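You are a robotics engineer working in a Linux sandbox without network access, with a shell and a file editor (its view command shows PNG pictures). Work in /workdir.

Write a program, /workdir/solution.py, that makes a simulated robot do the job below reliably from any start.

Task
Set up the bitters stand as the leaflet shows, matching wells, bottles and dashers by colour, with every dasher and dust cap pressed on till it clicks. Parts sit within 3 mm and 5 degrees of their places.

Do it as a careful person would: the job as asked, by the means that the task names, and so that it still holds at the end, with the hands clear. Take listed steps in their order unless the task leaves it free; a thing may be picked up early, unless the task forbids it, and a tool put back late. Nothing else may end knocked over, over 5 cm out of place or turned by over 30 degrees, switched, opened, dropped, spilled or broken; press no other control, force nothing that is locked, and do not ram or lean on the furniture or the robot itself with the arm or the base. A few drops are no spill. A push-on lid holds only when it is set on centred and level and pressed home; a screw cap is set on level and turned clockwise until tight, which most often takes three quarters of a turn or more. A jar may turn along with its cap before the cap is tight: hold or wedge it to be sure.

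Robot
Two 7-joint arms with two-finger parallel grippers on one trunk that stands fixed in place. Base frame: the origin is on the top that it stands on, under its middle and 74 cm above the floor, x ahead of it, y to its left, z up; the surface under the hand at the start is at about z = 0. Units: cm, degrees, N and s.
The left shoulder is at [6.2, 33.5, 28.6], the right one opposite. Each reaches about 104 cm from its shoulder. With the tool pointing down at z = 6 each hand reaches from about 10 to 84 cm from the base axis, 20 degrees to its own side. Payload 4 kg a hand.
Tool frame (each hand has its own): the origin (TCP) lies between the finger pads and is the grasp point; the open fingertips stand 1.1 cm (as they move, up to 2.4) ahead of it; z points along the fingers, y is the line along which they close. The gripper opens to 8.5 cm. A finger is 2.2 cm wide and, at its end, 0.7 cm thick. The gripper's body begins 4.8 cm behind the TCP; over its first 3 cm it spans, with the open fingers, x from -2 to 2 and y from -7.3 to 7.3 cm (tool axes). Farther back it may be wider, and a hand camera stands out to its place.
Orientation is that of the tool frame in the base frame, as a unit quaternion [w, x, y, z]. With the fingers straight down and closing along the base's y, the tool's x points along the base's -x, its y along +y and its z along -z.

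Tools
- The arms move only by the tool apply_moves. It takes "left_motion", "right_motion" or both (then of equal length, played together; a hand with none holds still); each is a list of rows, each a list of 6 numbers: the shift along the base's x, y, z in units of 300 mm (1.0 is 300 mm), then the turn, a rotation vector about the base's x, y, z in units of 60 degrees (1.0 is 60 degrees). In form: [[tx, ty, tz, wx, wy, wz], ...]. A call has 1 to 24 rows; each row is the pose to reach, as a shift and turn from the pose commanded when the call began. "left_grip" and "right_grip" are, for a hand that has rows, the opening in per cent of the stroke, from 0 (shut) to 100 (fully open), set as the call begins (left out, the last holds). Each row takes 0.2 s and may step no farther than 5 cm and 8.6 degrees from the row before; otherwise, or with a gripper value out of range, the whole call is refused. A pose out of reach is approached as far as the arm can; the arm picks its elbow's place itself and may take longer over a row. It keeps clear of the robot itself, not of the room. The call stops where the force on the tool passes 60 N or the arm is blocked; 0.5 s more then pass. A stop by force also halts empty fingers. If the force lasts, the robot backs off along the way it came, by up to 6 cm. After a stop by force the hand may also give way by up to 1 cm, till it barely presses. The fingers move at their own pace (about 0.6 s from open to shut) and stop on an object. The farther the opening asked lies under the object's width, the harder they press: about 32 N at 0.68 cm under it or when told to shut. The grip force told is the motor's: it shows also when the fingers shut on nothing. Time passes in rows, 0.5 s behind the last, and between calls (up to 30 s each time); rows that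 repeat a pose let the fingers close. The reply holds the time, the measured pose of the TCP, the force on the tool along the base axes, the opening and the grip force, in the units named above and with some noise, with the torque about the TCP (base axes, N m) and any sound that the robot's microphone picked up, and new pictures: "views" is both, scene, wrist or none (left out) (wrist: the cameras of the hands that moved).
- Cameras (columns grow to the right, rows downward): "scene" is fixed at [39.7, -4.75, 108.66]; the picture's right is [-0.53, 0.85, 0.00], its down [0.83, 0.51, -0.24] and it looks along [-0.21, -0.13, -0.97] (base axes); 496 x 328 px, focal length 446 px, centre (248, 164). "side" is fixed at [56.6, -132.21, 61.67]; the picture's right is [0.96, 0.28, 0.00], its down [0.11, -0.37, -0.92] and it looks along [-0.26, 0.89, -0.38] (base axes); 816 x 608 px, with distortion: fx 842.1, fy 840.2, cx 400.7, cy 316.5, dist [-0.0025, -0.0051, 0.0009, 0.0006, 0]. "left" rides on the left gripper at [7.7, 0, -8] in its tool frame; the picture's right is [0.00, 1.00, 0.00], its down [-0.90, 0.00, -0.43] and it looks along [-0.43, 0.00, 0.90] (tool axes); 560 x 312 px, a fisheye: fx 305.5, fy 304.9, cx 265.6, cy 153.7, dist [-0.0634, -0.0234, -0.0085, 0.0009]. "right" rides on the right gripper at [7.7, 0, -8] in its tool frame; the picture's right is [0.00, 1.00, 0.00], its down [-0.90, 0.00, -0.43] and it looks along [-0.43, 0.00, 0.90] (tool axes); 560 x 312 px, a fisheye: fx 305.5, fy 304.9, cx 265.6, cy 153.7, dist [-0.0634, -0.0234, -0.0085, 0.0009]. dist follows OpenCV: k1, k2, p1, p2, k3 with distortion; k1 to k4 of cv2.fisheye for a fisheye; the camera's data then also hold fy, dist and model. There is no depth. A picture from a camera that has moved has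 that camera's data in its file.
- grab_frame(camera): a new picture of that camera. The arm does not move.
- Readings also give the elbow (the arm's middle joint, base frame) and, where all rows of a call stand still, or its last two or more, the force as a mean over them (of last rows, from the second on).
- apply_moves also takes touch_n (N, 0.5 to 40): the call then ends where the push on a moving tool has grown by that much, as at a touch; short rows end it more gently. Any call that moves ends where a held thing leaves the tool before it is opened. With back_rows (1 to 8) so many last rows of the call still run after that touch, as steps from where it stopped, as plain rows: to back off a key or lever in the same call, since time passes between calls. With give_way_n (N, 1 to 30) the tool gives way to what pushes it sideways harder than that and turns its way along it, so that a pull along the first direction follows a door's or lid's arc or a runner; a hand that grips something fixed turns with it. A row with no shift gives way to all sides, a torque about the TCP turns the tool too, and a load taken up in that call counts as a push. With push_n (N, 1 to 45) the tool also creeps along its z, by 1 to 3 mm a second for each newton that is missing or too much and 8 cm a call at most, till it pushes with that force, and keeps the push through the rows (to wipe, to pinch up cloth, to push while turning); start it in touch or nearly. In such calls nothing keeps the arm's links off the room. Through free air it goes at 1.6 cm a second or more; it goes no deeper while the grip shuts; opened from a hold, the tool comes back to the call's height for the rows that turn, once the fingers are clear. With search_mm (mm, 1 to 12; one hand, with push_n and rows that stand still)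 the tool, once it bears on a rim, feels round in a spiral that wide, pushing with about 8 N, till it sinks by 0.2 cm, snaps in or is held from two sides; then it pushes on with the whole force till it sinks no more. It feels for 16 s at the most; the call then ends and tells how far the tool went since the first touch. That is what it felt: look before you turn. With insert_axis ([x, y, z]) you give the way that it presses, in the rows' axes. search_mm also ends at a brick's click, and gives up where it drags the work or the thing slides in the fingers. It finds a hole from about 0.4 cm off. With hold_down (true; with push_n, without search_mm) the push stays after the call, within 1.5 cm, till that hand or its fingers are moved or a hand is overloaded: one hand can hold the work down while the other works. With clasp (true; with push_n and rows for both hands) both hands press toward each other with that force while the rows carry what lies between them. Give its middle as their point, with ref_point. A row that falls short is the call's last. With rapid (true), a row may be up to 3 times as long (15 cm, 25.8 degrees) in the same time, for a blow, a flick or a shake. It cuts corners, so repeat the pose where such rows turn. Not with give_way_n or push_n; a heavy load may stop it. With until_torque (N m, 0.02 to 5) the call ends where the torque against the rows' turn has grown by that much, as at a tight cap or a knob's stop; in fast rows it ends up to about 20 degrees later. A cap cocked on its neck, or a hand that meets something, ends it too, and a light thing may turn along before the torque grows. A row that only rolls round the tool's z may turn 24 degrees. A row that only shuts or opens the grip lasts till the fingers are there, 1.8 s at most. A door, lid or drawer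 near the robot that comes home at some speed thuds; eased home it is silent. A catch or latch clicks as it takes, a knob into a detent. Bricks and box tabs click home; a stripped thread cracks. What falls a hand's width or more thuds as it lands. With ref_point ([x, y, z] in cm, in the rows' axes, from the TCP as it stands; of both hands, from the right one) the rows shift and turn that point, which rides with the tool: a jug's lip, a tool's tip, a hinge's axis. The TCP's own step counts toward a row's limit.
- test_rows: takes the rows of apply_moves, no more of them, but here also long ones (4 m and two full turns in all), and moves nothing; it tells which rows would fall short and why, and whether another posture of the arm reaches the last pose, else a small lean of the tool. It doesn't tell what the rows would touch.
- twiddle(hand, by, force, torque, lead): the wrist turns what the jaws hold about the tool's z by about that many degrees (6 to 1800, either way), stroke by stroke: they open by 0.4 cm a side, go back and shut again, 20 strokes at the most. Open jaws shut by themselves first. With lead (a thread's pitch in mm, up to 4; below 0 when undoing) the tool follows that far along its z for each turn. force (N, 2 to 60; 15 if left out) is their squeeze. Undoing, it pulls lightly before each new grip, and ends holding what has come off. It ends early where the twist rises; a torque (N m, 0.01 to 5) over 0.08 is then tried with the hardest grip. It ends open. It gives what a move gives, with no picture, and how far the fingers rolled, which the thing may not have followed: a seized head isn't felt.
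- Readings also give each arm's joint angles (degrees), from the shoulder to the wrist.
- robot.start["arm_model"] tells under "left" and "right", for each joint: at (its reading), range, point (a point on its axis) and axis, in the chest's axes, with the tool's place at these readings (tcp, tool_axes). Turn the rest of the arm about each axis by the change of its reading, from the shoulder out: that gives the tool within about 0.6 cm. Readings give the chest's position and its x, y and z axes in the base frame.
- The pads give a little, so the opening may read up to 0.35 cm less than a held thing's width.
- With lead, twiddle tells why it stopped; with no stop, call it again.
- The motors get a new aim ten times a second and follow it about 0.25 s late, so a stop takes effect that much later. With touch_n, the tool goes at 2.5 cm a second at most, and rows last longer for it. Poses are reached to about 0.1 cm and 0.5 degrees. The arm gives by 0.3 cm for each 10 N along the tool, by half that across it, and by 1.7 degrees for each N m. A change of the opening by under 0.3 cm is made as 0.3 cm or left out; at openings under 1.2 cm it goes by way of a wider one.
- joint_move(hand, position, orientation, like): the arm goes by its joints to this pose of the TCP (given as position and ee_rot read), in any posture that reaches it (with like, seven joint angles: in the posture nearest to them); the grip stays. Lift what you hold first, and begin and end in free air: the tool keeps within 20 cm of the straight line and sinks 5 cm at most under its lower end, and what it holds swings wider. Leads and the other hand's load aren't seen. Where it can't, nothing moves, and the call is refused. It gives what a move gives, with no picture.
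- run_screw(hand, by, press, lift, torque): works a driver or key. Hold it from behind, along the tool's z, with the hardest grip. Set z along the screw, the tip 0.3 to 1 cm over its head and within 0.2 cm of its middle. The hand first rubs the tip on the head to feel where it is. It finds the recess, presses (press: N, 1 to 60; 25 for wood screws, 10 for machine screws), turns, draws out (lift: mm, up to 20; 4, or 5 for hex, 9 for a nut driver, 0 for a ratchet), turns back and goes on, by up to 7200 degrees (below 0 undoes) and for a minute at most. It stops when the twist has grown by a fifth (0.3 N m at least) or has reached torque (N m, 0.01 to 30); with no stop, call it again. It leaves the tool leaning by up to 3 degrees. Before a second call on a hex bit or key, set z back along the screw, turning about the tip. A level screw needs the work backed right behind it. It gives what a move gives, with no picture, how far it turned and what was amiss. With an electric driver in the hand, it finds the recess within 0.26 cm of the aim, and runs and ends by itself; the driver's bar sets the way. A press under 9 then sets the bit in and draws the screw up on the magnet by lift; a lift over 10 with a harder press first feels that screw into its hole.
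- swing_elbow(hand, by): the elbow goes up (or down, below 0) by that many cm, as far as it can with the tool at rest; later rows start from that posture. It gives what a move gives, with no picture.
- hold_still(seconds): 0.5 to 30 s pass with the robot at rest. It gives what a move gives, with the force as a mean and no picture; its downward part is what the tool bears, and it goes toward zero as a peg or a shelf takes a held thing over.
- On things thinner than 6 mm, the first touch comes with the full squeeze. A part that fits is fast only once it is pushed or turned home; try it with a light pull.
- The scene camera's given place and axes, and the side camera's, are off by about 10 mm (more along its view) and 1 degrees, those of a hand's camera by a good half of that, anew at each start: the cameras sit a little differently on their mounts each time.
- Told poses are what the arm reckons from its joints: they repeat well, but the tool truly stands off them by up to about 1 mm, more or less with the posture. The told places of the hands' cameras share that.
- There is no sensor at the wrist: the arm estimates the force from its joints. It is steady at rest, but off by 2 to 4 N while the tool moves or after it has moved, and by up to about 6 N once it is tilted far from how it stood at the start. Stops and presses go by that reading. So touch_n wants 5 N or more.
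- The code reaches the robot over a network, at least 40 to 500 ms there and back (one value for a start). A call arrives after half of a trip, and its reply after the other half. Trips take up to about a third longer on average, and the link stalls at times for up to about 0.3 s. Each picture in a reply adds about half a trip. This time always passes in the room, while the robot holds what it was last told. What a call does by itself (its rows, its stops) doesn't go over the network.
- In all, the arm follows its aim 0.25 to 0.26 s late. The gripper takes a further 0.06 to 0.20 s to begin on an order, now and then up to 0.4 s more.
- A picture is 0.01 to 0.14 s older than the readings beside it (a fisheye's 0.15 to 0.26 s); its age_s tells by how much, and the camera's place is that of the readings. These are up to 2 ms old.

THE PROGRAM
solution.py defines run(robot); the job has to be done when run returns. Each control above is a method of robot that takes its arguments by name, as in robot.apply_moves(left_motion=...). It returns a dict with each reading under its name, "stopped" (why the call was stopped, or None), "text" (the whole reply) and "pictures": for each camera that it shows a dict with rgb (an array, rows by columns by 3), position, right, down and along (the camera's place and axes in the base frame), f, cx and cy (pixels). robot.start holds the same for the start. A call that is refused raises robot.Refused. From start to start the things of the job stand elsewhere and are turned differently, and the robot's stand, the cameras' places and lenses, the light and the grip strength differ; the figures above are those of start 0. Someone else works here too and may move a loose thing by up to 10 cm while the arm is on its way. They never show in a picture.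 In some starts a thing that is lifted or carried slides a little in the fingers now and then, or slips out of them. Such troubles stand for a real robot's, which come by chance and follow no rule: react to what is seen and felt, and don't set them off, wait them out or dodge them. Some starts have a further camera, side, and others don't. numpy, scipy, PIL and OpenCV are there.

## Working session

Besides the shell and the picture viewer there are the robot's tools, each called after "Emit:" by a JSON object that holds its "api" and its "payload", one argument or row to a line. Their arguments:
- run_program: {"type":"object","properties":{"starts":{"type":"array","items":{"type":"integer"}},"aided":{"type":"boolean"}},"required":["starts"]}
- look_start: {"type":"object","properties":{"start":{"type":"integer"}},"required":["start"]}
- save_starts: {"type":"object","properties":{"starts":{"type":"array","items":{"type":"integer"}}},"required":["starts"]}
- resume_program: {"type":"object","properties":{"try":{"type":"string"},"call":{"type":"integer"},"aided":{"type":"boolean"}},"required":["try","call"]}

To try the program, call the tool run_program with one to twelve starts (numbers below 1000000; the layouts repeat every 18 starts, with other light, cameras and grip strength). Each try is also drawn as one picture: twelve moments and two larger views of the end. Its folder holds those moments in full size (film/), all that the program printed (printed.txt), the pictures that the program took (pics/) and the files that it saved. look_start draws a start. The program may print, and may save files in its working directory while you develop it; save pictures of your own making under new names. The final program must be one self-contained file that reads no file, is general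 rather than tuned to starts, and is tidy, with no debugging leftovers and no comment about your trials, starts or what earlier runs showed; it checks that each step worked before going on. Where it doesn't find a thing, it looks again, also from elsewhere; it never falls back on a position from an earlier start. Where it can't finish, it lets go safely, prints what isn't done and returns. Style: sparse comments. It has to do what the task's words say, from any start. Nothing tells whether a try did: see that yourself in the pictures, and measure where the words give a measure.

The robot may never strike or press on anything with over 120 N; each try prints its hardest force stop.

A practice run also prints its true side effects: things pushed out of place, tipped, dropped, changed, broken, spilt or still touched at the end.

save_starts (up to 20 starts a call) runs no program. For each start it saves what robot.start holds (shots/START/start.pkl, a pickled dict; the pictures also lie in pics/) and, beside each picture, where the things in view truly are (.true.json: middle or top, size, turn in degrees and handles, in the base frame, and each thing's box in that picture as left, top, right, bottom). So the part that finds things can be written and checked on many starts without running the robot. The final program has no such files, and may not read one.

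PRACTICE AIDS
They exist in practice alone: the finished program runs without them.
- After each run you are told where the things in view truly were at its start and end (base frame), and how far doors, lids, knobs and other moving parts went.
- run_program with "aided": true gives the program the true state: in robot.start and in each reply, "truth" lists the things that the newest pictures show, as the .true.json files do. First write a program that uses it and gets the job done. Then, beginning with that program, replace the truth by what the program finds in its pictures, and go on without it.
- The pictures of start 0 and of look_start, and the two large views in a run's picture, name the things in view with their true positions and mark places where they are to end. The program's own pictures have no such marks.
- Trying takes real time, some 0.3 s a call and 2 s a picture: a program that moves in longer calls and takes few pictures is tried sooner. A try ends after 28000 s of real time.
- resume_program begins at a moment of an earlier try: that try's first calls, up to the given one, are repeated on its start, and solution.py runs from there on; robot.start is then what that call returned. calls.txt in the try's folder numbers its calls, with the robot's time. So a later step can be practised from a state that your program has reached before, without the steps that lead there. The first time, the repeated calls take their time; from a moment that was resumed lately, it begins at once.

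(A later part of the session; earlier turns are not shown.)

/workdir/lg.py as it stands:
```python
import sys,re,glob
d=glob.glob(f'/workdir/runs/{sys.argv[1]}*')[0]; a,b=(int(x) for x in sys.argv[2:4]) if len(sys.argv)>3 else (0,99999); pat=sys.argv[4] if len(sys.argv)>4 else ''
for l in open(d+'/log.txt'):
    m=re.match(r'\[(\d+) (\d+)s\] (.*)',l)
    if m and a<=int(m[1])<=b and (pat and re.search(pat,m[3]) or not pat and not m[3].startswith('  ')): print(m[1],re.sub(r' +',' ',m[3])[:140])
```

```bash
cd /workdir && cat src/37_parts.py src/55_eyes.py
```

```text
def probes(kind):
    """Spots of a kind's skin that face a viewer, and spots just beside it.

    Each is (along the axis, toward the viewer, sideways, the normal's first two shares, area, piece, beside).
    """
    rows = []
    for piece, (z0, r0, z1, r1, _) in enumerate(kind.skin):
        slant = np.hypot(z1 - z0, r1 - r0)
        up, out = (r0 - r1) / slant, (z1 - z0) / slant
        count = np.ceil(slant / min(1.2, kind.radius))
        shares = np.arange(0.5, count) / count
        for z, r in zip(z0 + shares * (z1 - z0), r0 + shares * (r1 - r0)):
            area = r * slant / count
            for angle in np.radians(range(0, 360, 45) if up else (-55, -20, 20, 55)):
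                rows.append((z, r * np.cos(angle), r * np.sin(angle), up, out * np.cos(angle), area, piece, 0))
            if not up:
                rows += [(z, 0, side * (r + 0.55), 0.3, 1, area, piece, 1) for side in (-1, 1)]
    return np.array(rows)


def likeness(pictures, part, feet, axes, pool=np.mean):
    """How well the pictures show a part's materials at each of several poses; near 1 is a full match."""
    spots = probes(part.kind)
    materials = np.array([piece[4] or part.colour for piece in part.kind.skin])[spots[:, 6].astype(int)]
    total, count = np.zeros((2, len(feet), len(spots)))
    for picture in pictures:
        view = picture.position - feet - part.kind.middle * axes
        rise = dot(unit(view), axes)[:, None]
        front = unit(unit(view) - rise * axes)
        points = feet[:, None] + spots[:, :3] @ np.stack([axes, front, np.cross(axes, front)], 1)
        (rows, columns), seen = picture.locate(points)
        facing = np.maximum(spots[:, 3] * np.where(spots[:, 7], abs(rise), rise) + spots[:, 4] * np.sqrt(1 - rise ** 2), 0)
        weight = seen * facing * spots[:, 5] * np.minimum(30 / length(view), 1.5)[:, None] ** 2
        for material in set(materials):
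            own = materials == material
            total[:, own] += picture.maps[material][rows[:, own], columns[:, own]] * weight[:, own]
        count += weight

    def mean(chosen):
        return total[:, chosen].sum(1) / (count[:, chosen].sum(1) + 0.05 * spots[chosen, 5].sum())

    def score(material):
        return mean((materials == material) & (spots[:, 7] == 0)) - 0.8 * mean((materials == material) & (spots[:, 7] == 1))

    return pool([score(m) for m in (part.colour, part.colour, *set(materials))], 0)


def settle(pictures, part, reach, swing=0.0):
    """The part shifted (and, if it lies, turned) to where it matches best, and how well it does."""
    kind = part.kind
    while True:
        steps = np.linspace(-reach, reach, 7)
        turns = [0] if not part.lying or not swing else np.linspace(-swing, swing, 25 if swing > 90 else 5)
        tries = grid(steps, steps, turns)
        axes = rotation(tries * UP) @ part.axis
        feet = part.centre + tries * [1, 1, 0] - kind.middle * axes
        scores = likeness(pictures, part, feet, axes) - 0.003 * length(tries[:, :2]) / reach
        best = scores.argmax()
        part = replace(part, foot=feet[best], axis=axes[best])
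        if reach < 0.35 or scores[best] < 0.1:
            return part, scores[best]
        reach, swing = reach / 2.5, min(swing / 2.5, 16)


def tumble(pictures, part):
    """The part shifted and turned every way to where it matches best, and how well it does."""
    random, kind = np.random.default_rng(0), part.kind
    centres, axes = part.centre[None], np.zeros((1, 3))
    for spread in 0.6 ** np.arange(7):
        noise = spread * random.normal(size=(2, 1200 // len(axes), len(axes), 3))
        centres, axes = np.vstack(centres + kind.radius * noise[0]), np.vstack(unit(axes + 0.5 * noise[1]))
        scores = likeness(pictures, part, centres - kind.middle * axes, axes)
        centres, axes = (rows[np.argsort(-scores)[:20]] for rows in (centres, axes))
    return replace(part, foot=centres[0] - kind.middle * axes[0], axis=axes[0]), scores.max()


def postures(pictures, kind, colour, spot, balls):
    """The ways in which a part may stand, lie or lean near a spot, clear of the given balls, each with its merit."""
    reach = 0.5 + 0.6 * kind.radius
    matches = [settle(pictures, Part(kind, colour, spot + z * UP), reach) for z in kind.rests]
    lying = Part(kind, colour, spot + [-kind.middle, 0, kind.radius], heading(0.0))
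    matches.append(settle(pictures, lying, reach * (1 + (kind is BOTTLE)), 180))
    if kind is BOTTLE:
        matches.append(settle(pictures, matches[-1][0].reversed(kind.middle), reach, 16))
        matches += [tumble(pictures, lying)] if spot[2] else []
    for part, score in matches:
        leans = 0 < abs(part.axis[2]) < 1
        weakest = likeness(pictures, part, part.foot[None], part.axis[None], np.min)[0]
        clear = gap_between(part.balls(), balls) > (-2.4 if leans else -0.9)
        if score <= 0 or score * weakest < 0.085 or not clear or leans and not part.lying:
            continue
        if leans:
            part = fit_part(pictures[:5], part, [0.3, 0.3, 0.3], unit(np.cross(UP, part.axis)), 10)[0]
        for _ in range(2):
            part, agreement = fit_part(pictures[:5], part, [0.3, 0.3, 0.03], UP, 10 * part.lying)
        LOG("  ", kind.name, colour, part.foot.round(1), f"{score:.2f} {agreement:.2f} {weakest:.2f}", part.axis.round(2), leans)  # dev
        yield part, (score + 2 * agreement) / 3 - 0.05 * part.lying - 0.05 * leans


def blobs(pictures, kind, colour, ground):
    """Spots at a height over which a part's colour shows, the clearest first."""
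    plane = Plane(0.4)
    look, _ = plane.average(pictures, colour, ground + (kind.radius if ground else kind.middle))
    spread = kind.radius / plane.cell
    look = ndimage.gaussian_filter(look, 0.7 * spread) - ndimage.gaussian_filter(look, 2.5 * spread)
    if kind is CAP and not ground:
        wood, seen = plane.average(pictures, "wood", 0, 0.1)
        ring, seen = plane.ring(1.6, 2.4), np.minimum(seen, 1)
        look *= ramp(cv2.filter2D(wood * seen, -1, ring) / (cv2.filter2D(seen, -1, ring) + 0.05), 0.55, 0.75)
    peaks = (look == ndimage.maximum_filter(look, int(2 * spread) + 2)) & (look > 0.02)
    return plane.points[peaks][np.argsort(-look[peaks])] + ground * UP


def find_parts(pictures, kind, colour, balls, stand, leniency=0.0, count=1):
    """The best matches for a part, clear of the given balls: on the table, else on the stand or a bottle."""
    found = []
    for ground in (0.0, STAND[2], DASHER.seat + DASHER.entry)[:2 + (kind is DASHER)]:
        spots = blobs(pictures, kind, colour, ground)
        if not ground:
            spots = spots[gap_to(balls[balls[:, 2] - balls[:, 3] < 4], spots) > 0]
        elif kind is not BOTTLE:
            spots = spots[gap_to(slab(stand, STAND), spots) < kind.radius]
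        for spot in spots[:2 * count + 3]:
            near = sorted((p for p in pictures if p.locate(spot + kind.middle * UP)[1]),
                          key=lambda p: length(p.position - spot))[:8]
            if near:
                found += postures(near, kind, colour, spot, balls)
        chosen = {}
        for part, merit in sorted(found, key=lambda match: -match[1]):
            if merit > kind.least - leniency and all(length(part.centre - p.centre) > 1.2 for p in chosen):
                chosen[part] = merit
        if sum(merit > SURE for merit in chosen.values()) >= count:
            break
    return list(chosen)[:count]


def outlines(part, eye):
    """Curves along which a part's outline runs as seen from a point: points, points just off it, material."""
    rise = dot(eye - part.foot, part.axis)
    front = eye - part.at(rise)
    away, front = length(front), unit(front)
    side, circle = np.cross(part.axis, front), np.linspace(0, 6, 20)

    def around(z, r, angle):
        return part.at(z) + np.multiply.outer(r * np.cos(angle), front) + np.multiply.outer(r * np.sin(angle), side)

    for z0, r0, z1, r1, material in part.kind.skin:
        if r0 != r1:
            continue
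        if away < 1.5 * r0:
            z = z1 if rise > z1 else z0
            if not material:
                yield around(z, r0, circle), around(z, r0 + 0.05, circle), part.colour
            continue
        limb = np.arccos(r0 / away)
        heights = np.linspace(z0 + 0.1, z1 - 0.1, 6)
        for angle in (-limb, limb):
            yield around(heights, r0, angle), around(heights, r0 + 0.05, angle), material or part.colour
        if material:
            continue
        near, far = np.linspace(0.2 - limb, limb - 0.2, 14), np.linspace(limb + 0.2, 2 * np.pi - limb - 0.2, 14)
        for z, end in ((z0, -1), (z1, 1)):
            if part.kind is not BOTTLE and end * (rise - z) > 0:
                yield around(z, r0, far), around(z, r0 + 0.05, far), part.colour
            else:
                yield around(z, r0, near), around(z + 0.05 * end, r0, near), part.colour
    if part.kind is BOTTLE and rise > 16:
        for r, off in ((1.1, 1.15), (0.85, 0.8)):
            yield around(13.5, r, circle), around(13.5, off, circle), "hole"


def is_reversed(picture, cap):
    """Whether the dark bore of a cap shows in what is thought to be its top."""
    view = unit(picture.position - cap.centre)
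    side = unit(np.cross(cap.axis, view))
    spokes = heading(np.arange(0, 360, 15))[:, :2] @ [side, np.cross(cap.axis, side)]
    pixels = picture.project(cap.at(CAP.height) + np.multiply.outer([0.15, 0.5], spokes))
    middle, rim = cv2.remap(picture.rgb.mean(-1), pixels.astype(np.float32), None, cv2.INTER_LINEAR) + 2
    DEBUG["bore"] = view @ cap.axis, np.percentile(rim, 25) / middle.mean(), middle.mean()  # dev
    LOG("bore", np.round(DEBUG["bore"], 2))  # dev
    return view @ cap.axis > 0.5 and np.percentile(rim, 25) > 1.4 * middle.mean()


def fit_part(pictures, part, doubt, pivot=UP, turn=0.0):
    """A part's exact pose from its outlines, and the share of them that agree with it.

    doubt tells how far off it may be along x, y and z, and turn by how many degrees about the pivot axis.
    """
    hold = part.at(part.kind.hold)

    def motion(x):
        matrix = rotation(x[3] * turn * pivot)
        return matrix, hold + x[:3] * doubt - matrix @ hold

    def misses(x):
        matrix, shift = motion(x)
        return np.concatenate([dot(p.project(points @ matrix.T + shift) - pixels, normals) + 0.5 * x[4]
                               for p, points, pixels, normals in sights])

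    def soft(x):
        miss = misses(x)
        return np.r_[np.sign(miss) * 0.7 * np.sqrt(np.log1p((miss / 0.7) ** 2)), x]

    x = np.zeros(5)
    for reach in (5, 3, 2):
        (matrix, shift), sights, expected = motion(x), [], 1
        for picture in pictures:
            curves = []
            for points, outside, material in outlines(part, (picture.position - shift) @ matrix):
                good, pixels, normals = picture.edges(points @ matrix.T + shift, outside @ matrix.T + shift,
                                                      material, reach)
                curves.append((points[good], pixels, normals))
                expected += picture.locate(points @ matrix.T + shift)[1].sum()
            if curves:
                sights.append((picture, *map(np.vstack, zip(*curves))))
        if expected < 10:
            return part, 0.0
        x = optimize.least_squares(soft, x).x
    matrix, shift = motion(x)
    DEBUG["fit"] = sights, x  # dev
    return replace(part, foot=matrix @ part.foot + shift, axis=matrix @ part.axis), (abs(misses(x)) < 0.8).sum() / expected
class Eyes:
    """Keeps the room up to date from the hands' pictures."""

    def __init__(self, robot, room):
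        self.robot, self.room = robot, room

    def look(self, arm):
        return Picture(arm, self.robot.grab_frame(camera=arm.name)["pictures"][arm.name])

    def find_fixtures(self, pictures):
        """Tells whether the stand and the leaflet are known now."""
        room = self.room
        room.veil(pictures)
        room.stand = find_stand(pictures)
        room.leaflet = None if room.stand is None else find_leaflet(pictures, room.stand)
        if room.leaflet is not None:
            room.wall = find_wall(pictures, room.leaflet)
            room.settle_arms()
        return room.leaflet is not None

    def track_stand(self, pictures, guess=None, arm=None):
        """Bring the stand's place up to date; tells whether it is about where it was thought to be."""
        room = self.room
        room.veil(pictures, stand=False)
        stand, agreement = fit_stand(pictures, room.stand if guess is None else guess, arm)
        if agreement and agreement > 0.5:
            room.stand = stand
            for (kind, colour), part in room.home.items():
                if length((part.foot - room.well(colour))[:2]) > 0.4:
                    part.foot = room.seat(kind, colour)
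        return agreement is None or agreement > 0.5

    def score(self, pictures, part):
        self.room.veil(pictures, [part])
        return likeness(pictures, part, part.foot[None], part.axis[None])[0]

    def shows(self, pictures, part):
        """Whether a part is in its seat; None if that is out of view."""
        score = self.score(pictures, part)
        agreement = fit_part(pictures, part, [0.15, 0.15, 0.08])[1]
        LOG("check", part, round(score, 2), round(agreement, 2))  # dev
        return score + agreement > part.kind.match if agreement else None

    def check_stand(self, pictures):
        """Bring the record of what sits on the stand in line with the pictures; tells whether it was right."""
        room, before = self.room, dict(self.room.home)
        for colour in COLOURS:
            for part in room.stack(colour)[::-1]:
                if self.shows(pictures, part) in (True, None):
                    break
                room.parts.remove(room.home.pop((part.kind, colour)))
            for kind in KINDS[len(room.stack(colour)):]:
                part = Part(kind, "black" if kind is CAP else colour, room.seat(kind, colour))
                if not self.shows(pictures, part):
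                    break
                room.parts.append(part)
                room.home[kind, colour] = part
        return room.home == before

    def take_stock(self, pictures, leniency=0.0):
        """Find all parts afresh; tells whether none is missing."""
        room = self.room
        room.parts, room.block = list(room.home.values()), None
        if not self.track_stand(pictures):
            room.parts = []
            room.veil(pictures, stand=False)
            self.track_stand(pictures, find_stand(pictures))
            room.parts = list(room.home.values())
        self.check_stand(pictures)
        for kind in (BOTTLE, DASHER):
            balls = room.veil(pictures)
            for colour in room.wanting(kind):
                room.parts += find_parts(pictures, kind, colour, balls, room.stand, leniency)
        room.veil(pictures)
        dashers = [part for part in room.loose(DASHER) if part.upright]
        room.block = find_block(pictures, [part for part in dashers if part.in_block])
        for part in dashers if room.block is not None else ():
            off = length((placed(room.block, np.outer(HOLES, [1, 0, 0])) - part.foot)[:, :2]).min()
            part.foot[2] = DASHER.rests[int(off < 1.5)]
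            room.veil(pictures, [part])
            part.foot = fit_part(pictures, part, [0.3, 0.3, 0.01])[0].foot
        balls = room.veil(pictures)
        room.parts += find_parts(pictures, CAP, "black", balls, room.stand, leniency, len(room.wanting(CAP)))
        room.bare, room.clutter = survey_table(pictures, room.veil(pictures))
        LOG("stock", len(room.parts), *(f"\n    {p} {p.foot.round(1)} {p.axis.round(1)}" for p in room.loose()))  # dev
        return len(room.parts) == len(KINDS) * len(COLOURS)

    def track(self, pictures, part, reach=0.0, swing=0.0):
        """Bring a part's place up to date; tells whether it is still about there."""
        guesses = [(part, self.score(pictures, part))] + ([settle(pictures, part, reach, swing)] if reach else [])
        doubt = [0.3, 0.3, 0.06] if reach else [0.15, 0.15, 0.08]
        turn = min(swing, 6) * part.lying
        fits = [(guess, score, *fit_part(pictures, guess, doubt, UP, turn)) for guess, score in guesses]
        guess, score, fitted, agreement = max(fits, key=lambda fit: fit[1] + 3 * fit[3])
        LOG("track", part, (fitted.foot - part.foot).round(2), round(score, 2), round(agreement, 2))  # dev
        if score + agreement < (0.72 if reach else 0.55):
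            return False
        found = fitted if agreement > 0.3 else guess
        part.foot, part.axis = found.foot, found.axis
        return True

    def check_posture(self, picture, cap):
        """From afar, a lying cap is much like a standing one; tells whether a near look bears the record out."""
        found = postures([picture], CAP, cap.colour, cap.centre * [1, 1, 0], self.room.veil([picture], [cap]))
        best, merit = max(found, key=lambda match: match[1] + 0.15 * (match[0].lying == cap.lying), default=(cap, 0))
        if merit < CAP.least or best.lying == cap.lying:
            return True
        cap.foot, cap.axis = best.foot, best.axis
        return False

    def check_load(self, picture):
        """Bring the place of a part in the fingers up to date; it may have slid down there."""
        arm, part = picture.arm, picture.arm.carried()
        picture.cover(np.zeros((0, 4)))
        fits = [fit_part([picture], replace(part, foot=part.foot - slide * UP), [0.08, 0.08, 0.15 if slide else 0.08])
                for slide in np.arange(0, part.kind.slide, 0.3)]
        found, agreement = max(fits, key=lambda fit: fit[1] + 0.13 * (fit is fits[0]))
        load = in_hand(found, arm.tcp, arm.axes)
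        LOG("load", (load.foot - arm.load.foot).round(2), round(upright_tilt(load) - upright_tilt(arm.load), 1), round(agreement, 2), arm.opening)  # dev
        if agreement > 0.3:
            arm.load = load

    def is_bare(self, picture, spot):
        self.room.veil([picture])
        index, seen = picture.locate(spot + grid(np.arange(-3, 3.1, 0.5), np.arange(-3, 3.1, 0.5), [0]))
        return (picture.maps["brown"][index][seen] < 0.2).sum() < 0.3 * seen.sum() + 5
```

```bash
cd /workdir && cat src/40_room.py src/45_routes.py
```

```text
def fingertip(opening):
    return np.interp(opening, [3, 6, STROKE], [FINGERTIP, 1.95, 1.1])


def hand_boxes(opening):
    """Boxes (low and high corner, tool frame) round the half of the hand that lies at y > 0."""
    half, tip = opening / 2, fingertip(opening)
    return np.array([
        [[-1.1, half, tip - 1.5], [1.1, half + 0.9, tip]],
        [[-1.1, half, tip - 3.7], [1.1, half + 1.5, tip - 1.5]],
        [[-2.0, half, tip - 6.0], [2.0, half + 3.2, tip - 3.7]],
        [[-2.0, 0.0, -10.0], [2.0, 6.4 + 0.1 * opening, -3.8]],
        [[-5.6, 0.0, -13.0], [10.0, 2.5, -7.5]],
        [[-3.6, 0.0, -20.0], [3.6, 3.8, -7.5]],
        [[-4.5, 0.0, -17.5], [8.6, 4.7, -14.0]],
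        [[-4.5, 0.0, -35.0], [4.5, 4.5, -20.0]]])


def chain(a, b, radius):
    points = np.linspace(a, b, int(length(np.subtract(b, a)) / radius) + 2)
    return np.c_[points, np.full(len(points), radius)]


def slab(place, size, radius=0.9):
    """Balls along the top and the sides of a box."""
    inner = size - [1.3, 1.3, 0.65]
    spread = [np.linspace(-s / 2, s / 2, int(s / 1.2) + 2) for s in inner[:2]]
    points = grid(*spread, np.arange(inner[2], 0.5, -1.4))
    points = points[(points[:, 2] == inner[2]) | (abs(points[:, :2]) == inner[:2] / 2).any(1)]
    return np.c_[placed(place, points), np.full(len(points), radius)]


def leaflet_face(across, up):
    """Points of the leaflet's page in its own frame; up runs from 0 at its foot to 1."""
    across, up = grid(across, up).T
    return np.c_[across, up * 13.5 - LEAFLET[1] / 2, up * LEAFLET[2]]


def body(arm, pose):
    """Balls round the parts of an arm that stand out from its column."""
    wrist, elbow = arm.wrist(pose), arm.elbow(pose)
    ends = pose[:3] + np.array([[0, 5.3, -5], [0, -5.3, -5], [6, 0, -12]]) @ attitude(pose).T
    return np.vstack([chain(arm.shoulder, elbow, 7.5), chain(elbow, wrist, 7.0), chain(wrist, pose[:3], 7.0),
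                      np.c_[ends, [6, 6, 7.5]]])


MAST = np.vstack([chain([0, 0, 2], [0, 0, 4.5], 5.2), chain([3.5, 0, 12], [-30, 0, 86], 2.6),
                  slab([-1.8, 0, 0], np.array([18.6, 5.6, 3.0])) + [0, 0, 8.2, 0]])


class Room:
    """What is known of the table, and how near the arms come to it."""

    def __init__(self, arms):
        self.arms = arms
        self.stand = self.block = self.leaflet = None
        self.wall = None  # its normal, pointing into it, and its distance
        self.clutter = self.tall = np.zeros((0, 4))
        self.bare = np.zeros((0, 3))
        self.parts = []  # all but the one in the fingers
        self.home = {}  # the fitted ones, by kind and the colour of their well
        self.pressed = set()  # the seats in which a part was pressed home
        self.berths = {}

    def well(self, colour):
        return placed(self.stand, [[WELLS[COLOURS.index(colour)], 0, 0]])[0]

    def seat(self, kind, colour):
        return self.well(colour) + kind.seat * UP

    def stack(self, colour):
        return [part for (_, well), part in self.home.items() if well == colour]

    def wanting(self, kind):
        return [colour for colour in COLOURS if (kind, colour) not in self.home]

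    def unpressed(self):
        return [seat for seat in self.home if seat[0] is not BOTTLE and seat not in self.pressed]

    def loose(self, kind=None):
        return [p for p in self.parts if p not in self.home.values() and kind in (None, p.kind)]

    def over_stand(self, part):
        return gap_to(slab(self.stand, STAND), part.balls()).min() < 1

    def fixtures(self, clutter=True, block=True, stand=True):
        balls = [MAST, self.clutter, self.tall] if clutter else [MAST]
        if self.stand is not None and stand:
            balls.append(slab(self.stand, STAND))
        if self.block is not None and block:
            balls.append(slab(self.block, BLOCK))
        if self.leaflet is not None:
            page = placed(self.leaflet, leaflet_face(np.linspace(-20.5, 20.5, 22), np.linspace(0.02, 0.98, 16)))
            balls.append(np.c_[page, np.full(len(page), 1.3)])
        balls += [chain(arm.shoulder * [1, 1, 0], arm.shoulder, 5.5) for arm in self.arms]
        return np.vstack(balls)

    def veil(self, pictures, skip=(), stand=True):
        """Tell pictures what blocks their view; gives those things' balls."""
        balls = np.vstack([self.fixtures(clutter=False, stand=stand)] + [p.balls() for p in self.parts if p not in skip])
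        for picture in pictures:
            picture.cover(np.vstack([balls, picture.load]))
        return balls

    def obstacles(self, arm=None, skip=(), parked=True):
        """Balls round all but the skipped parts; for an arm, round the other one too, in its berth or as it is."""
        balls = [self.fixtures(block=not any(p.in_block for p in skip))]
        balls += [p.balls() for p in self.parts if p not in skip]
        balls += [body(other, self.berths[other] if parked else other.pose)
                  for other in self.arms if arm and other is not arm]
        return np.vstack(balls)

    def gaps(self, arm, poses, balls, opening, load=None):
        """For each pose, the least distance (up to 4) of the hand, its load and the arm from things."""
        axes, boxes = attitude(poses), hand_boxes(opening)
        tall = balls[(balls[:, 2] > 15) & (length(balls[:, :2] - arm.shoulder[:2]) > 0.1)]
        balls = balls[spatial.KDTree(poses[:, :3]).query(balls[:, :3])[0] < np.where(balls[:, 2] > 8, 46, 30)]
        local = (balls[:, :3] - poses[:, None, :3]) @ axes
        local[..., 1] = abs(local[..., 1])
        span = balls[:, 3] + 4
        near = ((local > boxes[:, 0].min(0) - span[:, None]) & (local < boxes[:, 1].max(0) + span[:, None])).all(-1)
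        p, b = np.nonzero(near)
        out = np.maximum(np.maximum(boxes[:, 0] - local[p, b, None], local[p, b, None] - boxes[:, 1]), 0)
        gaps = np.min([np.full(len(poses), 4.0)] + [apart(poses, bump) - 3 for bump in arm.bumps], 0)
        np.minimum.at(gaps, p, length(out).min(-1) - balls[b, 3])

        for ball in () if load is None else load.balls():
            to = poses[:, None, :3] + (axes @ ball[:3])[:, None] - balls[:, :3]
            to[..., 2] -= np.clip(to[..., 2], 0, load.kind.slide)
            gaps = np.minimum(gaps, (length(to) - balls[:, 3]).min(1, initial=9) - ball[3])

        corners = np.vstack([grid(b[:, 0], [-b[1, 1], b[1, 1]], b[:, 2]) for b in boxes[1:]])
        corners = poses[:, None, :3] + corners @ axes.transpose(0, 2, 1)
        gaps = np.minimum(gaps, corners[..., 2].min(1))

        elbow, wrist = arm.elbow(poses), arm.wrist(poses)
        for a, b in ((arm.shoulder + 0 * elbow, elbow), (elbow, wrist)):
            link, to = (b - a)[:, None], tall[:, :3] - a[:, None]
            part = np.clip(dot(to, link) / dot(link, link), 0, 1)[..., None]
            gaps = np.minimum(gaps, (length(to - part * link) - tall[:, 3]).min(1) - 6.5)
        if self.wall is not None:
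            normal, distance = self.wall
            roomier = max(distance, arm.shoulder @ normal + 9)  # the arm's own column is clear of the wall
            gaps = np.min([gaps, distance - (corners @ normal).max(1), distance - wrist @ normal - 5,
                           roomier - elbow @ normal - 11], 0)
        return gaps

    def settle_arms(self):
        """Give each arm a berth, high up and as far to its own side as the wall allows, and its stride."""
        for arm in self.arms:
            azimuth = np.arange(90, -60, -10) * np.sign(arm.shoulder[1])
            poses = np.c_[np.zeros((len(azimuth), 3)), azimuth + 180, np.full(len(azimuth), 80)]
            poses[:, :3] = arm.shoulder + 36 * heading(azimuth) + 54 * UP + arm.hand * attitude(poses)[..., 2]
            wide = poses[:, :3] @ self.wall[0] < self.wall[1] - 15
            gaps = self.gaps(arm, poses, self.obstacles(), STROKE)
            self.berths[arm] = poses[np.argmax(np.minimum(gaps, 0.5) + wide)]
            arm.stride = 150 if self.wall[1] - arm.shoulder @ self.wall[0] > 50 else 40
class Router:
    """Finds a way for an arm to a goal that keeps clear of everything."""

    def __init__(self, room, arm, goal, opening):
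        self.arm, self.ends = arm, np.array([arm.pose, goal])
        self.gaps = partial(room.gaps, arm, balls=room.obstacles(arm, parked=False), opening=opening, load=arm.load)
        self.end_gaps = self.gaps(self.ends)
        self.least_slack = min(arm.slack(self.ends).min(), 0) - 4
        self.random = np.random.default_rng(0)

    def free(self, path, wanted):
        """Which poses keep a wanted gap; near the ends, a little less than these have will do."""
        away = apart(path[:, None], self.ends)
        needs = np.minimum((self.end_gaps - 0.15 + 0.25 * away).min(1), wanted)
        return (self.arm.slack(path) > self.least_slack) & (self.gaps(path) >= needs)

    def passable(self, chain, wanted=0.8):
        return self.free(between(chain, 1.5), wanted).all()

    def exit(self, end, height):
        """A pose at a height with a free way to one of the ends, straight over it or back along the tool."""
        pose = self.ends[end]
        back = drawn_back(pose, max(height - pose[2], 0) / max(np.cos(np.radians(pose[4])), 0.5))
        tops = [self.arm.lifted(top, height) for top in (pose, back)]
        return next((top for top in tops if self.passable([pose, top], min(self.end_gaps[end], 0.4) - 0.25)), None)

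    def arc(self, a, b):
        """From one pose to another with the wrist swinging round the shoulder."""
        arm, t = self.arm, np.linspace(0, 1, 13)
        poses = a + t[:, None] * (b - a)
        ends = arm.wrist(np.array([a, b])) - arm.shoulder
        azimuth, radius, height = (np.interp(t, [0, 1], v) for v in (bearing(ends), length(ends[:, :2]), ends[:, 2]))
        wrist = arm.shoulder + radius[:, None] * heading(azimuth) + height[:, None] * UP
        poses[:, :3] = wrist + arm.hand * attitude(poses)[..., 2]
        return poses

    def grow(self, tree, aim):
        """Lengthen a tree's nearest branch toward a pose; gives that branch."""
        branch = min(tree, key=lambda branch: length((branch[-1] - aim) * [1, 1, 1, 0.3, 0.3]))
        path = between([branch[-1], aim], 1.5)
        count = np.argmin(np.r_[self.free(path, 0.8), False])
        if count == len(path) or count > 3:
            branch = branch + [aim if count == len(path) else path[count - 3]]
            tree.append(branch)
        return branch

    def wander(self, a, b):
        """A chain of poses from one to another, where two random trees that grow from them meet."""
        trees, spine = ([[a]], [[b]]), self.arc(a, b)
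        for turn in [1, -1] * 40:
            aim = self.random.choice(spine) + self.random.normal([0, 0, 4, 0, 0], [12, 12, 8, 50, 20])
            aim[2] = max(aim[2], min(a[2], b[2]))
            one, other = trees[::turn]
            first = self.grow(one, aim)
            second = self.grow(other, first[-1])
            if second[-1] is first[-1]:
                rest, chain = (first + second[-2::-1])[::turn][1:], [a]
                while rest:
                    skip = next((i for i in range(len(rest) - 1, 0, -1) if self.passable([chain[-1], rest[i]])), 0)
                    chain, rest = chain + [rest[skip]], rest[skip + 1:]
                return chain
        return None

    def crossings(self, floor):
        """Chains of poses between two exits, the lowest and plainest first."""
        start, goal = self.ends[:, 2]
        low = max(floor, goal if self.arm.load else min(start, goal))
        heights = sorted({low, max(low, start), max(low, goal), *np.arange(np.ceil(low) + 1.5, 46, 2.5)})
        exit_at = cache(self.exit)
        for wanted, height in itertools.product((2.0, 0.8), heights):
            a, b = exit_at(0, height), exit_at(1, height)
            if a is not None and b is not None:
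                yield from (chain for chain in ([a, b], self.arc(a, b)) if self.passable(chain, wanted))
        for height in (low + 6, low, low + 12, low):
            a, b = (next((top for h in (height, low, low - 5, low - 10) if (top := exit_at(end, h)) is not None),
                         self.ends[end]) for end in (0, 1))
            if chain := self.wander(a, b):
                yield chain

    def legs(self, floor):
        """The way up, across and down."""
        for chain in itertools.islice(self.crossings(floor), 12):
            legs = [self.ends[0], chain[0]], chain, [chain[-1], self.ends[1]]
            if self.arm.can_follow(np.vstack([between(leg, 3.0) for leg in legs])):
                return legs
        raise NoWay(f"there is no free way for the {self.arm.name} arm")
```

```bash
cd /workdir && cat src/50_plans.py; cat build.py
```

```text
def grasp_poses(part, hold, aside, poses):
    """Poses with the given yaws and tilts at which the pads take a part, the fingertips just clear of the ground."""
    poses, kind = np.array(poses, float), part.kind
    axes = attitude(poses)
    endwise = abs(axes[..., 1] @ part.axis) > 0.7
    depth = kind.depth + endwise * (fingertip(kind.height) - FINGERTIP)
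    poses[..., :3] = part.at(np.where(endwise, kind.height / 2, hold)) - depth[..., None] * axes[..., 2]
    poses[..., :3] += aside * heading(poses[..., 3])
    tilt = np.radians(poses[..., 4])
    lowest = poses[..., 2] - FINGERTIP * np.cos(tilt) - 1.1 * abs(np.sin(tilt))
    raised = np.maximum(part.ground + 0.2 - lowest, 0)
    poses[..., 2] += raised
    return poses, raised


def in_hand(part, tcp, axes):
    return replace(part, foot=(part.foot - tcp) @ axes, axis=part.axis @ axes)


def upright_tilt(load):
    return 90 if load.endwise else np.degrees(np.arctan2(load.axis[0], -load.axis[2]))


def set_poses(load, spot, yaws, lying=False):
    """Poses at which a load stands with its foot on a spot, or lies there."""
    tilt = upright_tilt(load)
    poses = grid([0], [0], [0], np.atleast_1d(yaws), [tilt - 90 * np.sign(tilt) * lying])
    poses[:, :3] = (spot + load.kind.radius * UP - attitude(poses) @ load.centre if lying
                    else spot - attitude(poses) @ load.foot)
    return poses


@dataclass
class Grasp:
    arm: Arm
    part: Part
    hold: float
    aside: float  # how far the pads stand off that place
    rough: bool  # only good for getting the part out of a tight place
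    pose: np.ndarray
    merit: float = 0.0
    opening: float = STROKE

    def __post_init__(self):
        self.load = in_hand(self.part, self.pose[:3], attitude(self.pose))
        level = np.r_[self.pose[:4], (max if self.part.lying else min)(self.pose[4], 0)]  # keeps its side in view
        self.start = self.arm.lifted(drawn_back(level, max(19.5 - self.pose[2], 8)))

    def aim(self):
        """The pose for the part as it is known now."""
        turn = angle_about(UP, attitude(self.pose) @ self.load.axis, self.part.axis) if self.part.lying else 0
        return grasp_poses(self.part, self.hold, self.aside, self.pose + [0, 0, 0, turn, 0])[0]


class Planner:
    """Chooses how to take parts and where to put them."""

    def __init__(self, room):
        self.room = room
        self.tried = []  # grasps that were used before

    def merit(self, arm, path, balls, opening):
        """How good it is to work at the first pose of a path; below 0: it can't be done."""
        slack = arm.slack(path).min()
        gap = self.room.gaps(arm, path, balls, opening).min() if slack > 0 else -1
        if gap < -0.1:
            return -1.0
        return 3 + np.interp(gap, [-0.1, 0.5, 1.5], [-1, 1.2, 2]) + min(slack / 12, 1) - abs(path[0, 3] - arm.pose[3]) / 1000

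    def grasps(self, arm, part, most_tilt=60, rough=False):
        """The ways in which an arm can take a part, the best first."""
        holds = [(part.kind.hold, aside, abs(aside)) for aside in ((0, 0.6, -0.6, 1.0, -1.0) if rough else (0,))]
        yaws = np.arange(0, 360, 90 if part.lying and not rough else 15)
        if part.kind is BOTTLE and part.lying:
            holds = [(BOTTLE.middle + off, 0, abs(off)) for off in ((1.5, -1.5, 2.8, -2.6) if rough else (0,))]
            holds, yaws = holds + [(BOTTLE.hold, 0, 4.0)], np.array([0, 180])  # held by its neck, it may swing
        turns = grid([0], [0], [0], yaws + part.lying * bearing(part.axis), np.arange(-most_tilt, most_tilt + 1, 15))
        balls, grasps, axes = self.room.obstacles(arm, [part]), [], attitude(turns)
        for hold, aside, cost in holds:
            poses, raised = grasp_poses(part, hold, aside, turns)
            across, _, ahead = ((part.at(hold) - poses[:, None, :3]) @ axes)[:, 0].T
            on_pads = (raised < (0.85 if part.kind is CAP else 0.7)) & (abs(across) < 1.1) & (ahead < FINGERTIP + 0.25)
            palm_clear = (hold == part.kind.hold) | (abs(axes[..., 2] @ part.axis) < 0.72)
            poses = arm.unwound(poses[on_pads & palm_clear])
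            for pose in poses[arm.slack(poses) > 0]:
                grasps += self.openings(Grasp(arm, part, hold, aside, rough, pose), balls, cost)
        return sorted(grasps, key=lambda grasp: -grasp.merit)

    def openings(self, grasp, balls, cost):
        """A grasp with the fingers narrower each time, till they have room enough."""
        arm, pose, load = grasp.arm, grasp.pose, grasp.load
        path = np.vstack([[drawn_back(pose, by) for by in (0, 1.5, 3)], np.linspace(drawn_back(pose, 6), grasp.start, 4),
                          [shifted(pose, by * UP) for by in (3, 6)]])
        skew = abs(np.sin(2 * np.arcsin(load.axis[1] * 0.999))) * grasp.rough
        cost += max(pose[4] / 10, -pose[4] / 20) if grasp.part.upright else abs(pose[4]) / 90 + 2 * load.endwise + skew
        cost += sum(1.5 for old in self.tried if old.arm is arm and (abs(old.pose - pose) < [2, 2, 2, 35, 5]).all())
        for spare in (2.2, 1.3, 0.7):
            opening = min(load.width + spare + 1.2 * skew, STROKE)
            merit = self.merit(arm, path, balls, opening)
            if merit > 0:
                yield replace(grasp, merit=merit + spare / 2 - cost, opening=opening)
            if merit > 5:
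                return

    def placing(self, arm, load, spot, skip=(), rise=9.0, lying=False):
        """The poses, best first, at which an arm can put a load on a spot, and their merits."""
        poses = arm.unwound(set_poses(load, spot, np.arange(0, 360, 15), lying))
        paths = poses[:, None] + np.outer(np.linspace(0, rise, 4), [0, 0, 1, 0, 0])
        balls = self.room.obstacles(arm, skip)
        merits = np.array([self.merit(arm, path, balls, load.width + 1.6) for path in paths])
        order = np.argsort(-merits)[:(merits > 0).sum()]
        return poses[order], merits[order]

    def fittings(self, part, seat, under, busy):
        """Grasps with which a part can be brought to its seat, the best first."""
        found = []
        for arm in self.room.arms if part.upright else ():
            ends = {}
            for grasp in self.grasps(arm, part, 30):
                if grasp.pose[4] not in ends:
                    ends[grasp.pose[4]] = self.placing(arm, grasp.load, seat, [part, *under])[1].max(initial=-1)
                if ends[grasp.pose[4]] > 0:
                    found.append(replace(grasp, merit=grasp.merit + ends[grasp.pose[4]] / 2 + 1.0 * (arm is busy)))
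        return sorted(found, key=lambda grasp: -grasp.merit)

    def free_spots(self, near, skip=()):
        """Spots of the table with much room round them, the best first."""
        spots = self.room.bare
        clear = gap_to(self.room.obstacles(skip=skip), spots)
        merits = np.minimum(clear, 10) - 0.1 * length(spots[:, :2] - near[:2]) - 0.1 * length(spots[:, :2] - self.room.stand[:2])
        chosen = []
        for i in np.argsort(-merits):
            if clear[i] > 4 and all(length(spots[i] - other) > 7 for other in chosen):
                chosen.append(spots[i])
                yield spots[i]

    def shift(self, part, wanted, rough=False):
        """Grasps, spots and yaws (for laying it) that bring a part to where it is as wanted, or can be stood up."""
        grasps = sorted((grasp for arm in self.room.arms for grasp in self.grasps(arm, part, rough=rough)),
                        key=lambda grasp: -grasp.merit)
        grasps = [grasp for grasp in grasps if grasp.hold == grasps[0].hold]
        kinds = {(g.arm, g.pose[4], g.load.endwise, round(upright_tilt(g.load))): g for g in reversed(grasps)}
        kinds = sorted(kinds.values(), key=lambda grasp: -grasp.merit)
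        spots = list(itertools.islice(self.free_spots(part.centre, [part]), 36))
        for spot in spots if part.upright or not rough else ():
            ways = [g for g in kinds if abs(upright_tilt(g.load)) < MOST_TILT
                    and len(self.placing(g.arm, g.load, spot, [part])[0]) > 2]
            if ways and self.suppose(part, replace(part, foot=spot, axis=UP), wanted):
                yield from ((grasp, spot, None) for grasp in ways)
        kinds = [g for g in kinds if not part.upright and abs(abs(upright_tilt(g.load)) - 90) < MOST_TILT]
        for spot, grasp in itertools.product(spots, kinds):
            for pose in self.placing(grasp.arm, grasp.load, spot, [part], lying=True)[0][::2]:
                axes = attitude(pose)
                laid = replace(part, foot=pose[:3] + axes @ grasp.load.foot, axis=axes @ grasp.load.axis)
                if self.suppose(part, laid, self.can_stand_up):
                    yield grasp, spot, pose[3]
        if not rough:
            yield from self.shift(part, wanted, rough=True)

    def can_stand_up(self, part):
        return any(abs(upright_tilt(grasp.load)) < 50 and grasp.merit > 5
                   for arm in self.room.arms for grasp in self.grasps(arm, part))

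    def suppose(self, part, moved, test):
        """What a test says of a part if it were moved."""
        parts = self.room.parts
        self.room.parts = [moved if p is part else p for p in parts]
        try:
            return test(moved)
        finally:
            self.room.parts = parts
import glob,sys,re
dev='final' not in sys.argv
out=[]
for f in sorted(glob.glob('/workdir/src/*.py')):
    if not dev and 'dev' in f.split('/')[-1]: continue
    t=open(f).read()
    if not dev: t=''.join(l for l in t.splitlines(True) if not l.rstrip().endswith('# dev'))
    out.append(t.strip('\n'))
open('/workdir/solution.py','w').write('\n\n\n'.join(out)+'\n')
```

```bash
cd /workdir && rm -rf src_ctx8 && cp -r src src_ctx8 && awk 'length > 120 && !/# dev$/ {print FILENAME":"FNR": "length}' src/[1-6]*.py
```

```text
src/30_picture.py:75: 121
src/37_parts.py:32: 123
src/37_parts.py:43: 124
src/37_parts.py:221: 123
src/40_room.py:100: 121
src/50_plans.py:68: 125
src/50_plans.py:92: 121
src/50_plans.py:130: 129
src/60_job.py:139: 127
```

```bash
cd /workdir && for r in 110 111 115 116 118 120 125; do echo "== $r"; grep -c feel runs/040_start$r/log.txt; grep -E "PRINT|shift|leant|fall short|elbow near" runs/040_start$r/log.txt | cut -c1-150 | head -14; done
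```

```text
== 110
20
[482 938s] PRINT end: home 12, sim 938s real 1225s cpu 88s
== 111
15
[315 590s] shift yellow dasher [ 50. -34.   0.] None
[487 909s] PRINT end: home 12, sim 909s real 1197s cpu 87s
== 115
13
[290 458s] shift yellow dasher [ 45. -31.   0.] 105.0
[315 505s] shift yellow dasher [ 45. -31.   0.] 75.0
[321 510s] PRINT turned
[321 510s] shift yellow dasher [ 51. -35.   0.] None
[505 820s] PRINT end: home 12, sim 820s real 1240s cpu 104s
== 116
13
[295 478s] shift yellow dasher [13. 11.  0.] None
[472 773s] PRINT end: home 12, sim 773s real 1066s cpu 75s
== 118
13
[131 187s] PRINT Setback: the red bottle slipped out of the fingers.
[249 374s] shift red bottle [ 30. -17.   0.] None
[382 574s] shift purple dasher [ 43. -18.   0.] None
[577 877s] PRINT end: home 12, sim 877s real 1327s cpu 107s
== 120
13
[277 463s] shift red dasher [ 21. -11.   0.] 255.0
[301 497s] shift green dasher [ 10. -14.   0.] 59.999999999999986
[325 537s] shift red dasher [21.  3.  0.] None
[381 635s] shift green dasher [21.  3.  0.] None
[385 641s] PRINT turned
[385 641s] shift green dasher [16.  8.  0.] None
[389 647s] PRINT turned
[389 647s] shift green dasher [21.  3.  0.] None
[553 904s] PRINT end: home 12, sim 904s real 1311s cpu 95s
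== 125
13
[277 406s] shift green dasher [ 38. -10.   0.] 195.0
[306 452s] shift purple dasher [ 42. -21.   0.] 180.0
[336 497s] shift green dasher [ 38. -10.   0.] None
[399 582s] shift purple dasher [ 42. -21.   0.] None
[601 865s] PRINT end: home 12, sim 865s real 1277s cpu 88s
```

```bash
cd /workdir && python3 lg.py 040_start120 300 400 | cut -c1-170; echo; python3 lg.py 040_start115 288 345 | cut -c1-170
```

```text
301 shift green dasher [ 10. -14. 0.] 59.999999999999986
307 pick green dasher left [ 27.2 -21.6 3. 28.9 0. ] 4.8 6.8
308 track green dasher [ 0. 0.03 -0. ] 0.67 0.79
311 track green dasher [-0. -0.01 -0. ] 0.57 0.53
312 grip 2.69 20.6 [ 1.95 -0.02 1.74]
319 load [-0.06 0.02 -0.07] 0.0 0.61 2.69
322 set down -0.08304379420374852 -0.4
325 shift red dasher [21. 3. 0.] None
335 pick red dasher right [ 21.3 -9.9 2.7 254.8 -45. ] 4.8 5.0
336 track red dasher [-0.57 0.14 -0.01] 0.76 0.77
340 track red dasher [0.04 0.03 0.05] 0.54 0.72
341 grip 2.72 20.9 [-1.31 0.01 3.15]
349 load [ 0.01 -0.02 0.01] 0.0 0.56 2.72
352 set down 0.06979409101459533 0.7
359 pick red dasher right [ 21. 3. 3.6 150. 0. ] 4.8 10.9
360 track red dasher [-0.03 -0.05 0. ] 0.66 0.74
363 track red dasher [ 0.01 -0.02 -0.03] 0.76 0.8
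364 grip 2.69 20.3 [-0.02 0.02 3.65]
370 load [-0.03 0. 0.01] 0.0 0.81 2.69
370 track red bottle [ 0.08 -0.04 0.05] 0.25 0.73
372 load [0.01 0.02 0.02] 0.0 0.91 2.69
372 track red bottle [ 0.03 -0.02 0.01] 0.33 0.65
375 feel [0. 0.] dz 0.11 [-1.1 0.3 1.2] [-0.04 -0.01]
376 press 20 [-2. -1.3 14.1] 17.04 0
377 apply_moves heard: snap
377 press 23 [-3. -1.5 20.3] 16.95 1
381 track red dasher [-0.1 -0.07 -0.01] 0.77 0.75
381 shift green dasher [21. 3. 0.] None
384 pick green dasher right [ 10.6 -13. 2.7 239.9 -45. ] 4.8 5.4
385 track green dasher [-0.21 0.59 -0.01] 0.62 0.36
385 PRINT turned
385 shift green dasher [16. 8. 0.] None
388 pick green dasher right [ 11.4 -14.1 2.8 202.6 -30. ] 4.8 5.8
389 track green dasher [ 1.06 -1.17 -0.01] 0.63 0.55
389 PRINT turned
389 shift green dasher [21. 3. 0.] None
392 pick green dasher right [ 11. -13.4 2.7 249.4 -45. ] 4.8 1.8
393 track green dasher [-0.05 -0.01 -0. ] 0.58 0.55
397 track green dasher [0.06 0. 0.05] 0.55 0.51
398 grip 2.8 20.7 [-1.3 0.04 3.09]

290 track green dasher [-0.06 0.03 -0.05] 0.61 0.77
290 shift yellow dasher [ 45. -31. 0.] 105.0
296 pick yellow dasher left [ 16. -27.8 2.8 21.9 30. ] 5.9 4.7
297 track yellow dasher [-0. 0.11 -0.01] 0.83 0.75
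300 track yellow dasher [0.15 0. 0.01] 0.84 0.7
302 grip 2.86 33.3 [-0.94 -0.99 1.18]
309 load [0. 0.01 0. ] 0.0 0.12 2.86
312 set down -0.03811551302944105 -0.8
315 shift yellow dasher [ 45. -31. 0.] 75.0
320 pick yellow dasher left [ 44.9 -30.6 3. 105. 15. ] 4.8 6.9
321 track yellow dasher [ 0.92 -0.1 -0. ] 0.87 0.85
321 PRINT turned
321 shift yellow dasher [ 51. -35. 0.] None
332 pick yellow dasher right [ 44.7 -32.3 2.7 77.8 -45. ] 4.8 5.8
333 track yellow dasher [-0.1 -0.03 0. ] 0.82 0.75
337 track yellow dasher [-0.03 0.02 -0. ] 0.8 0.7
338 grip 2.65 34.5 [-1.27 0.07 3.2 ]
```

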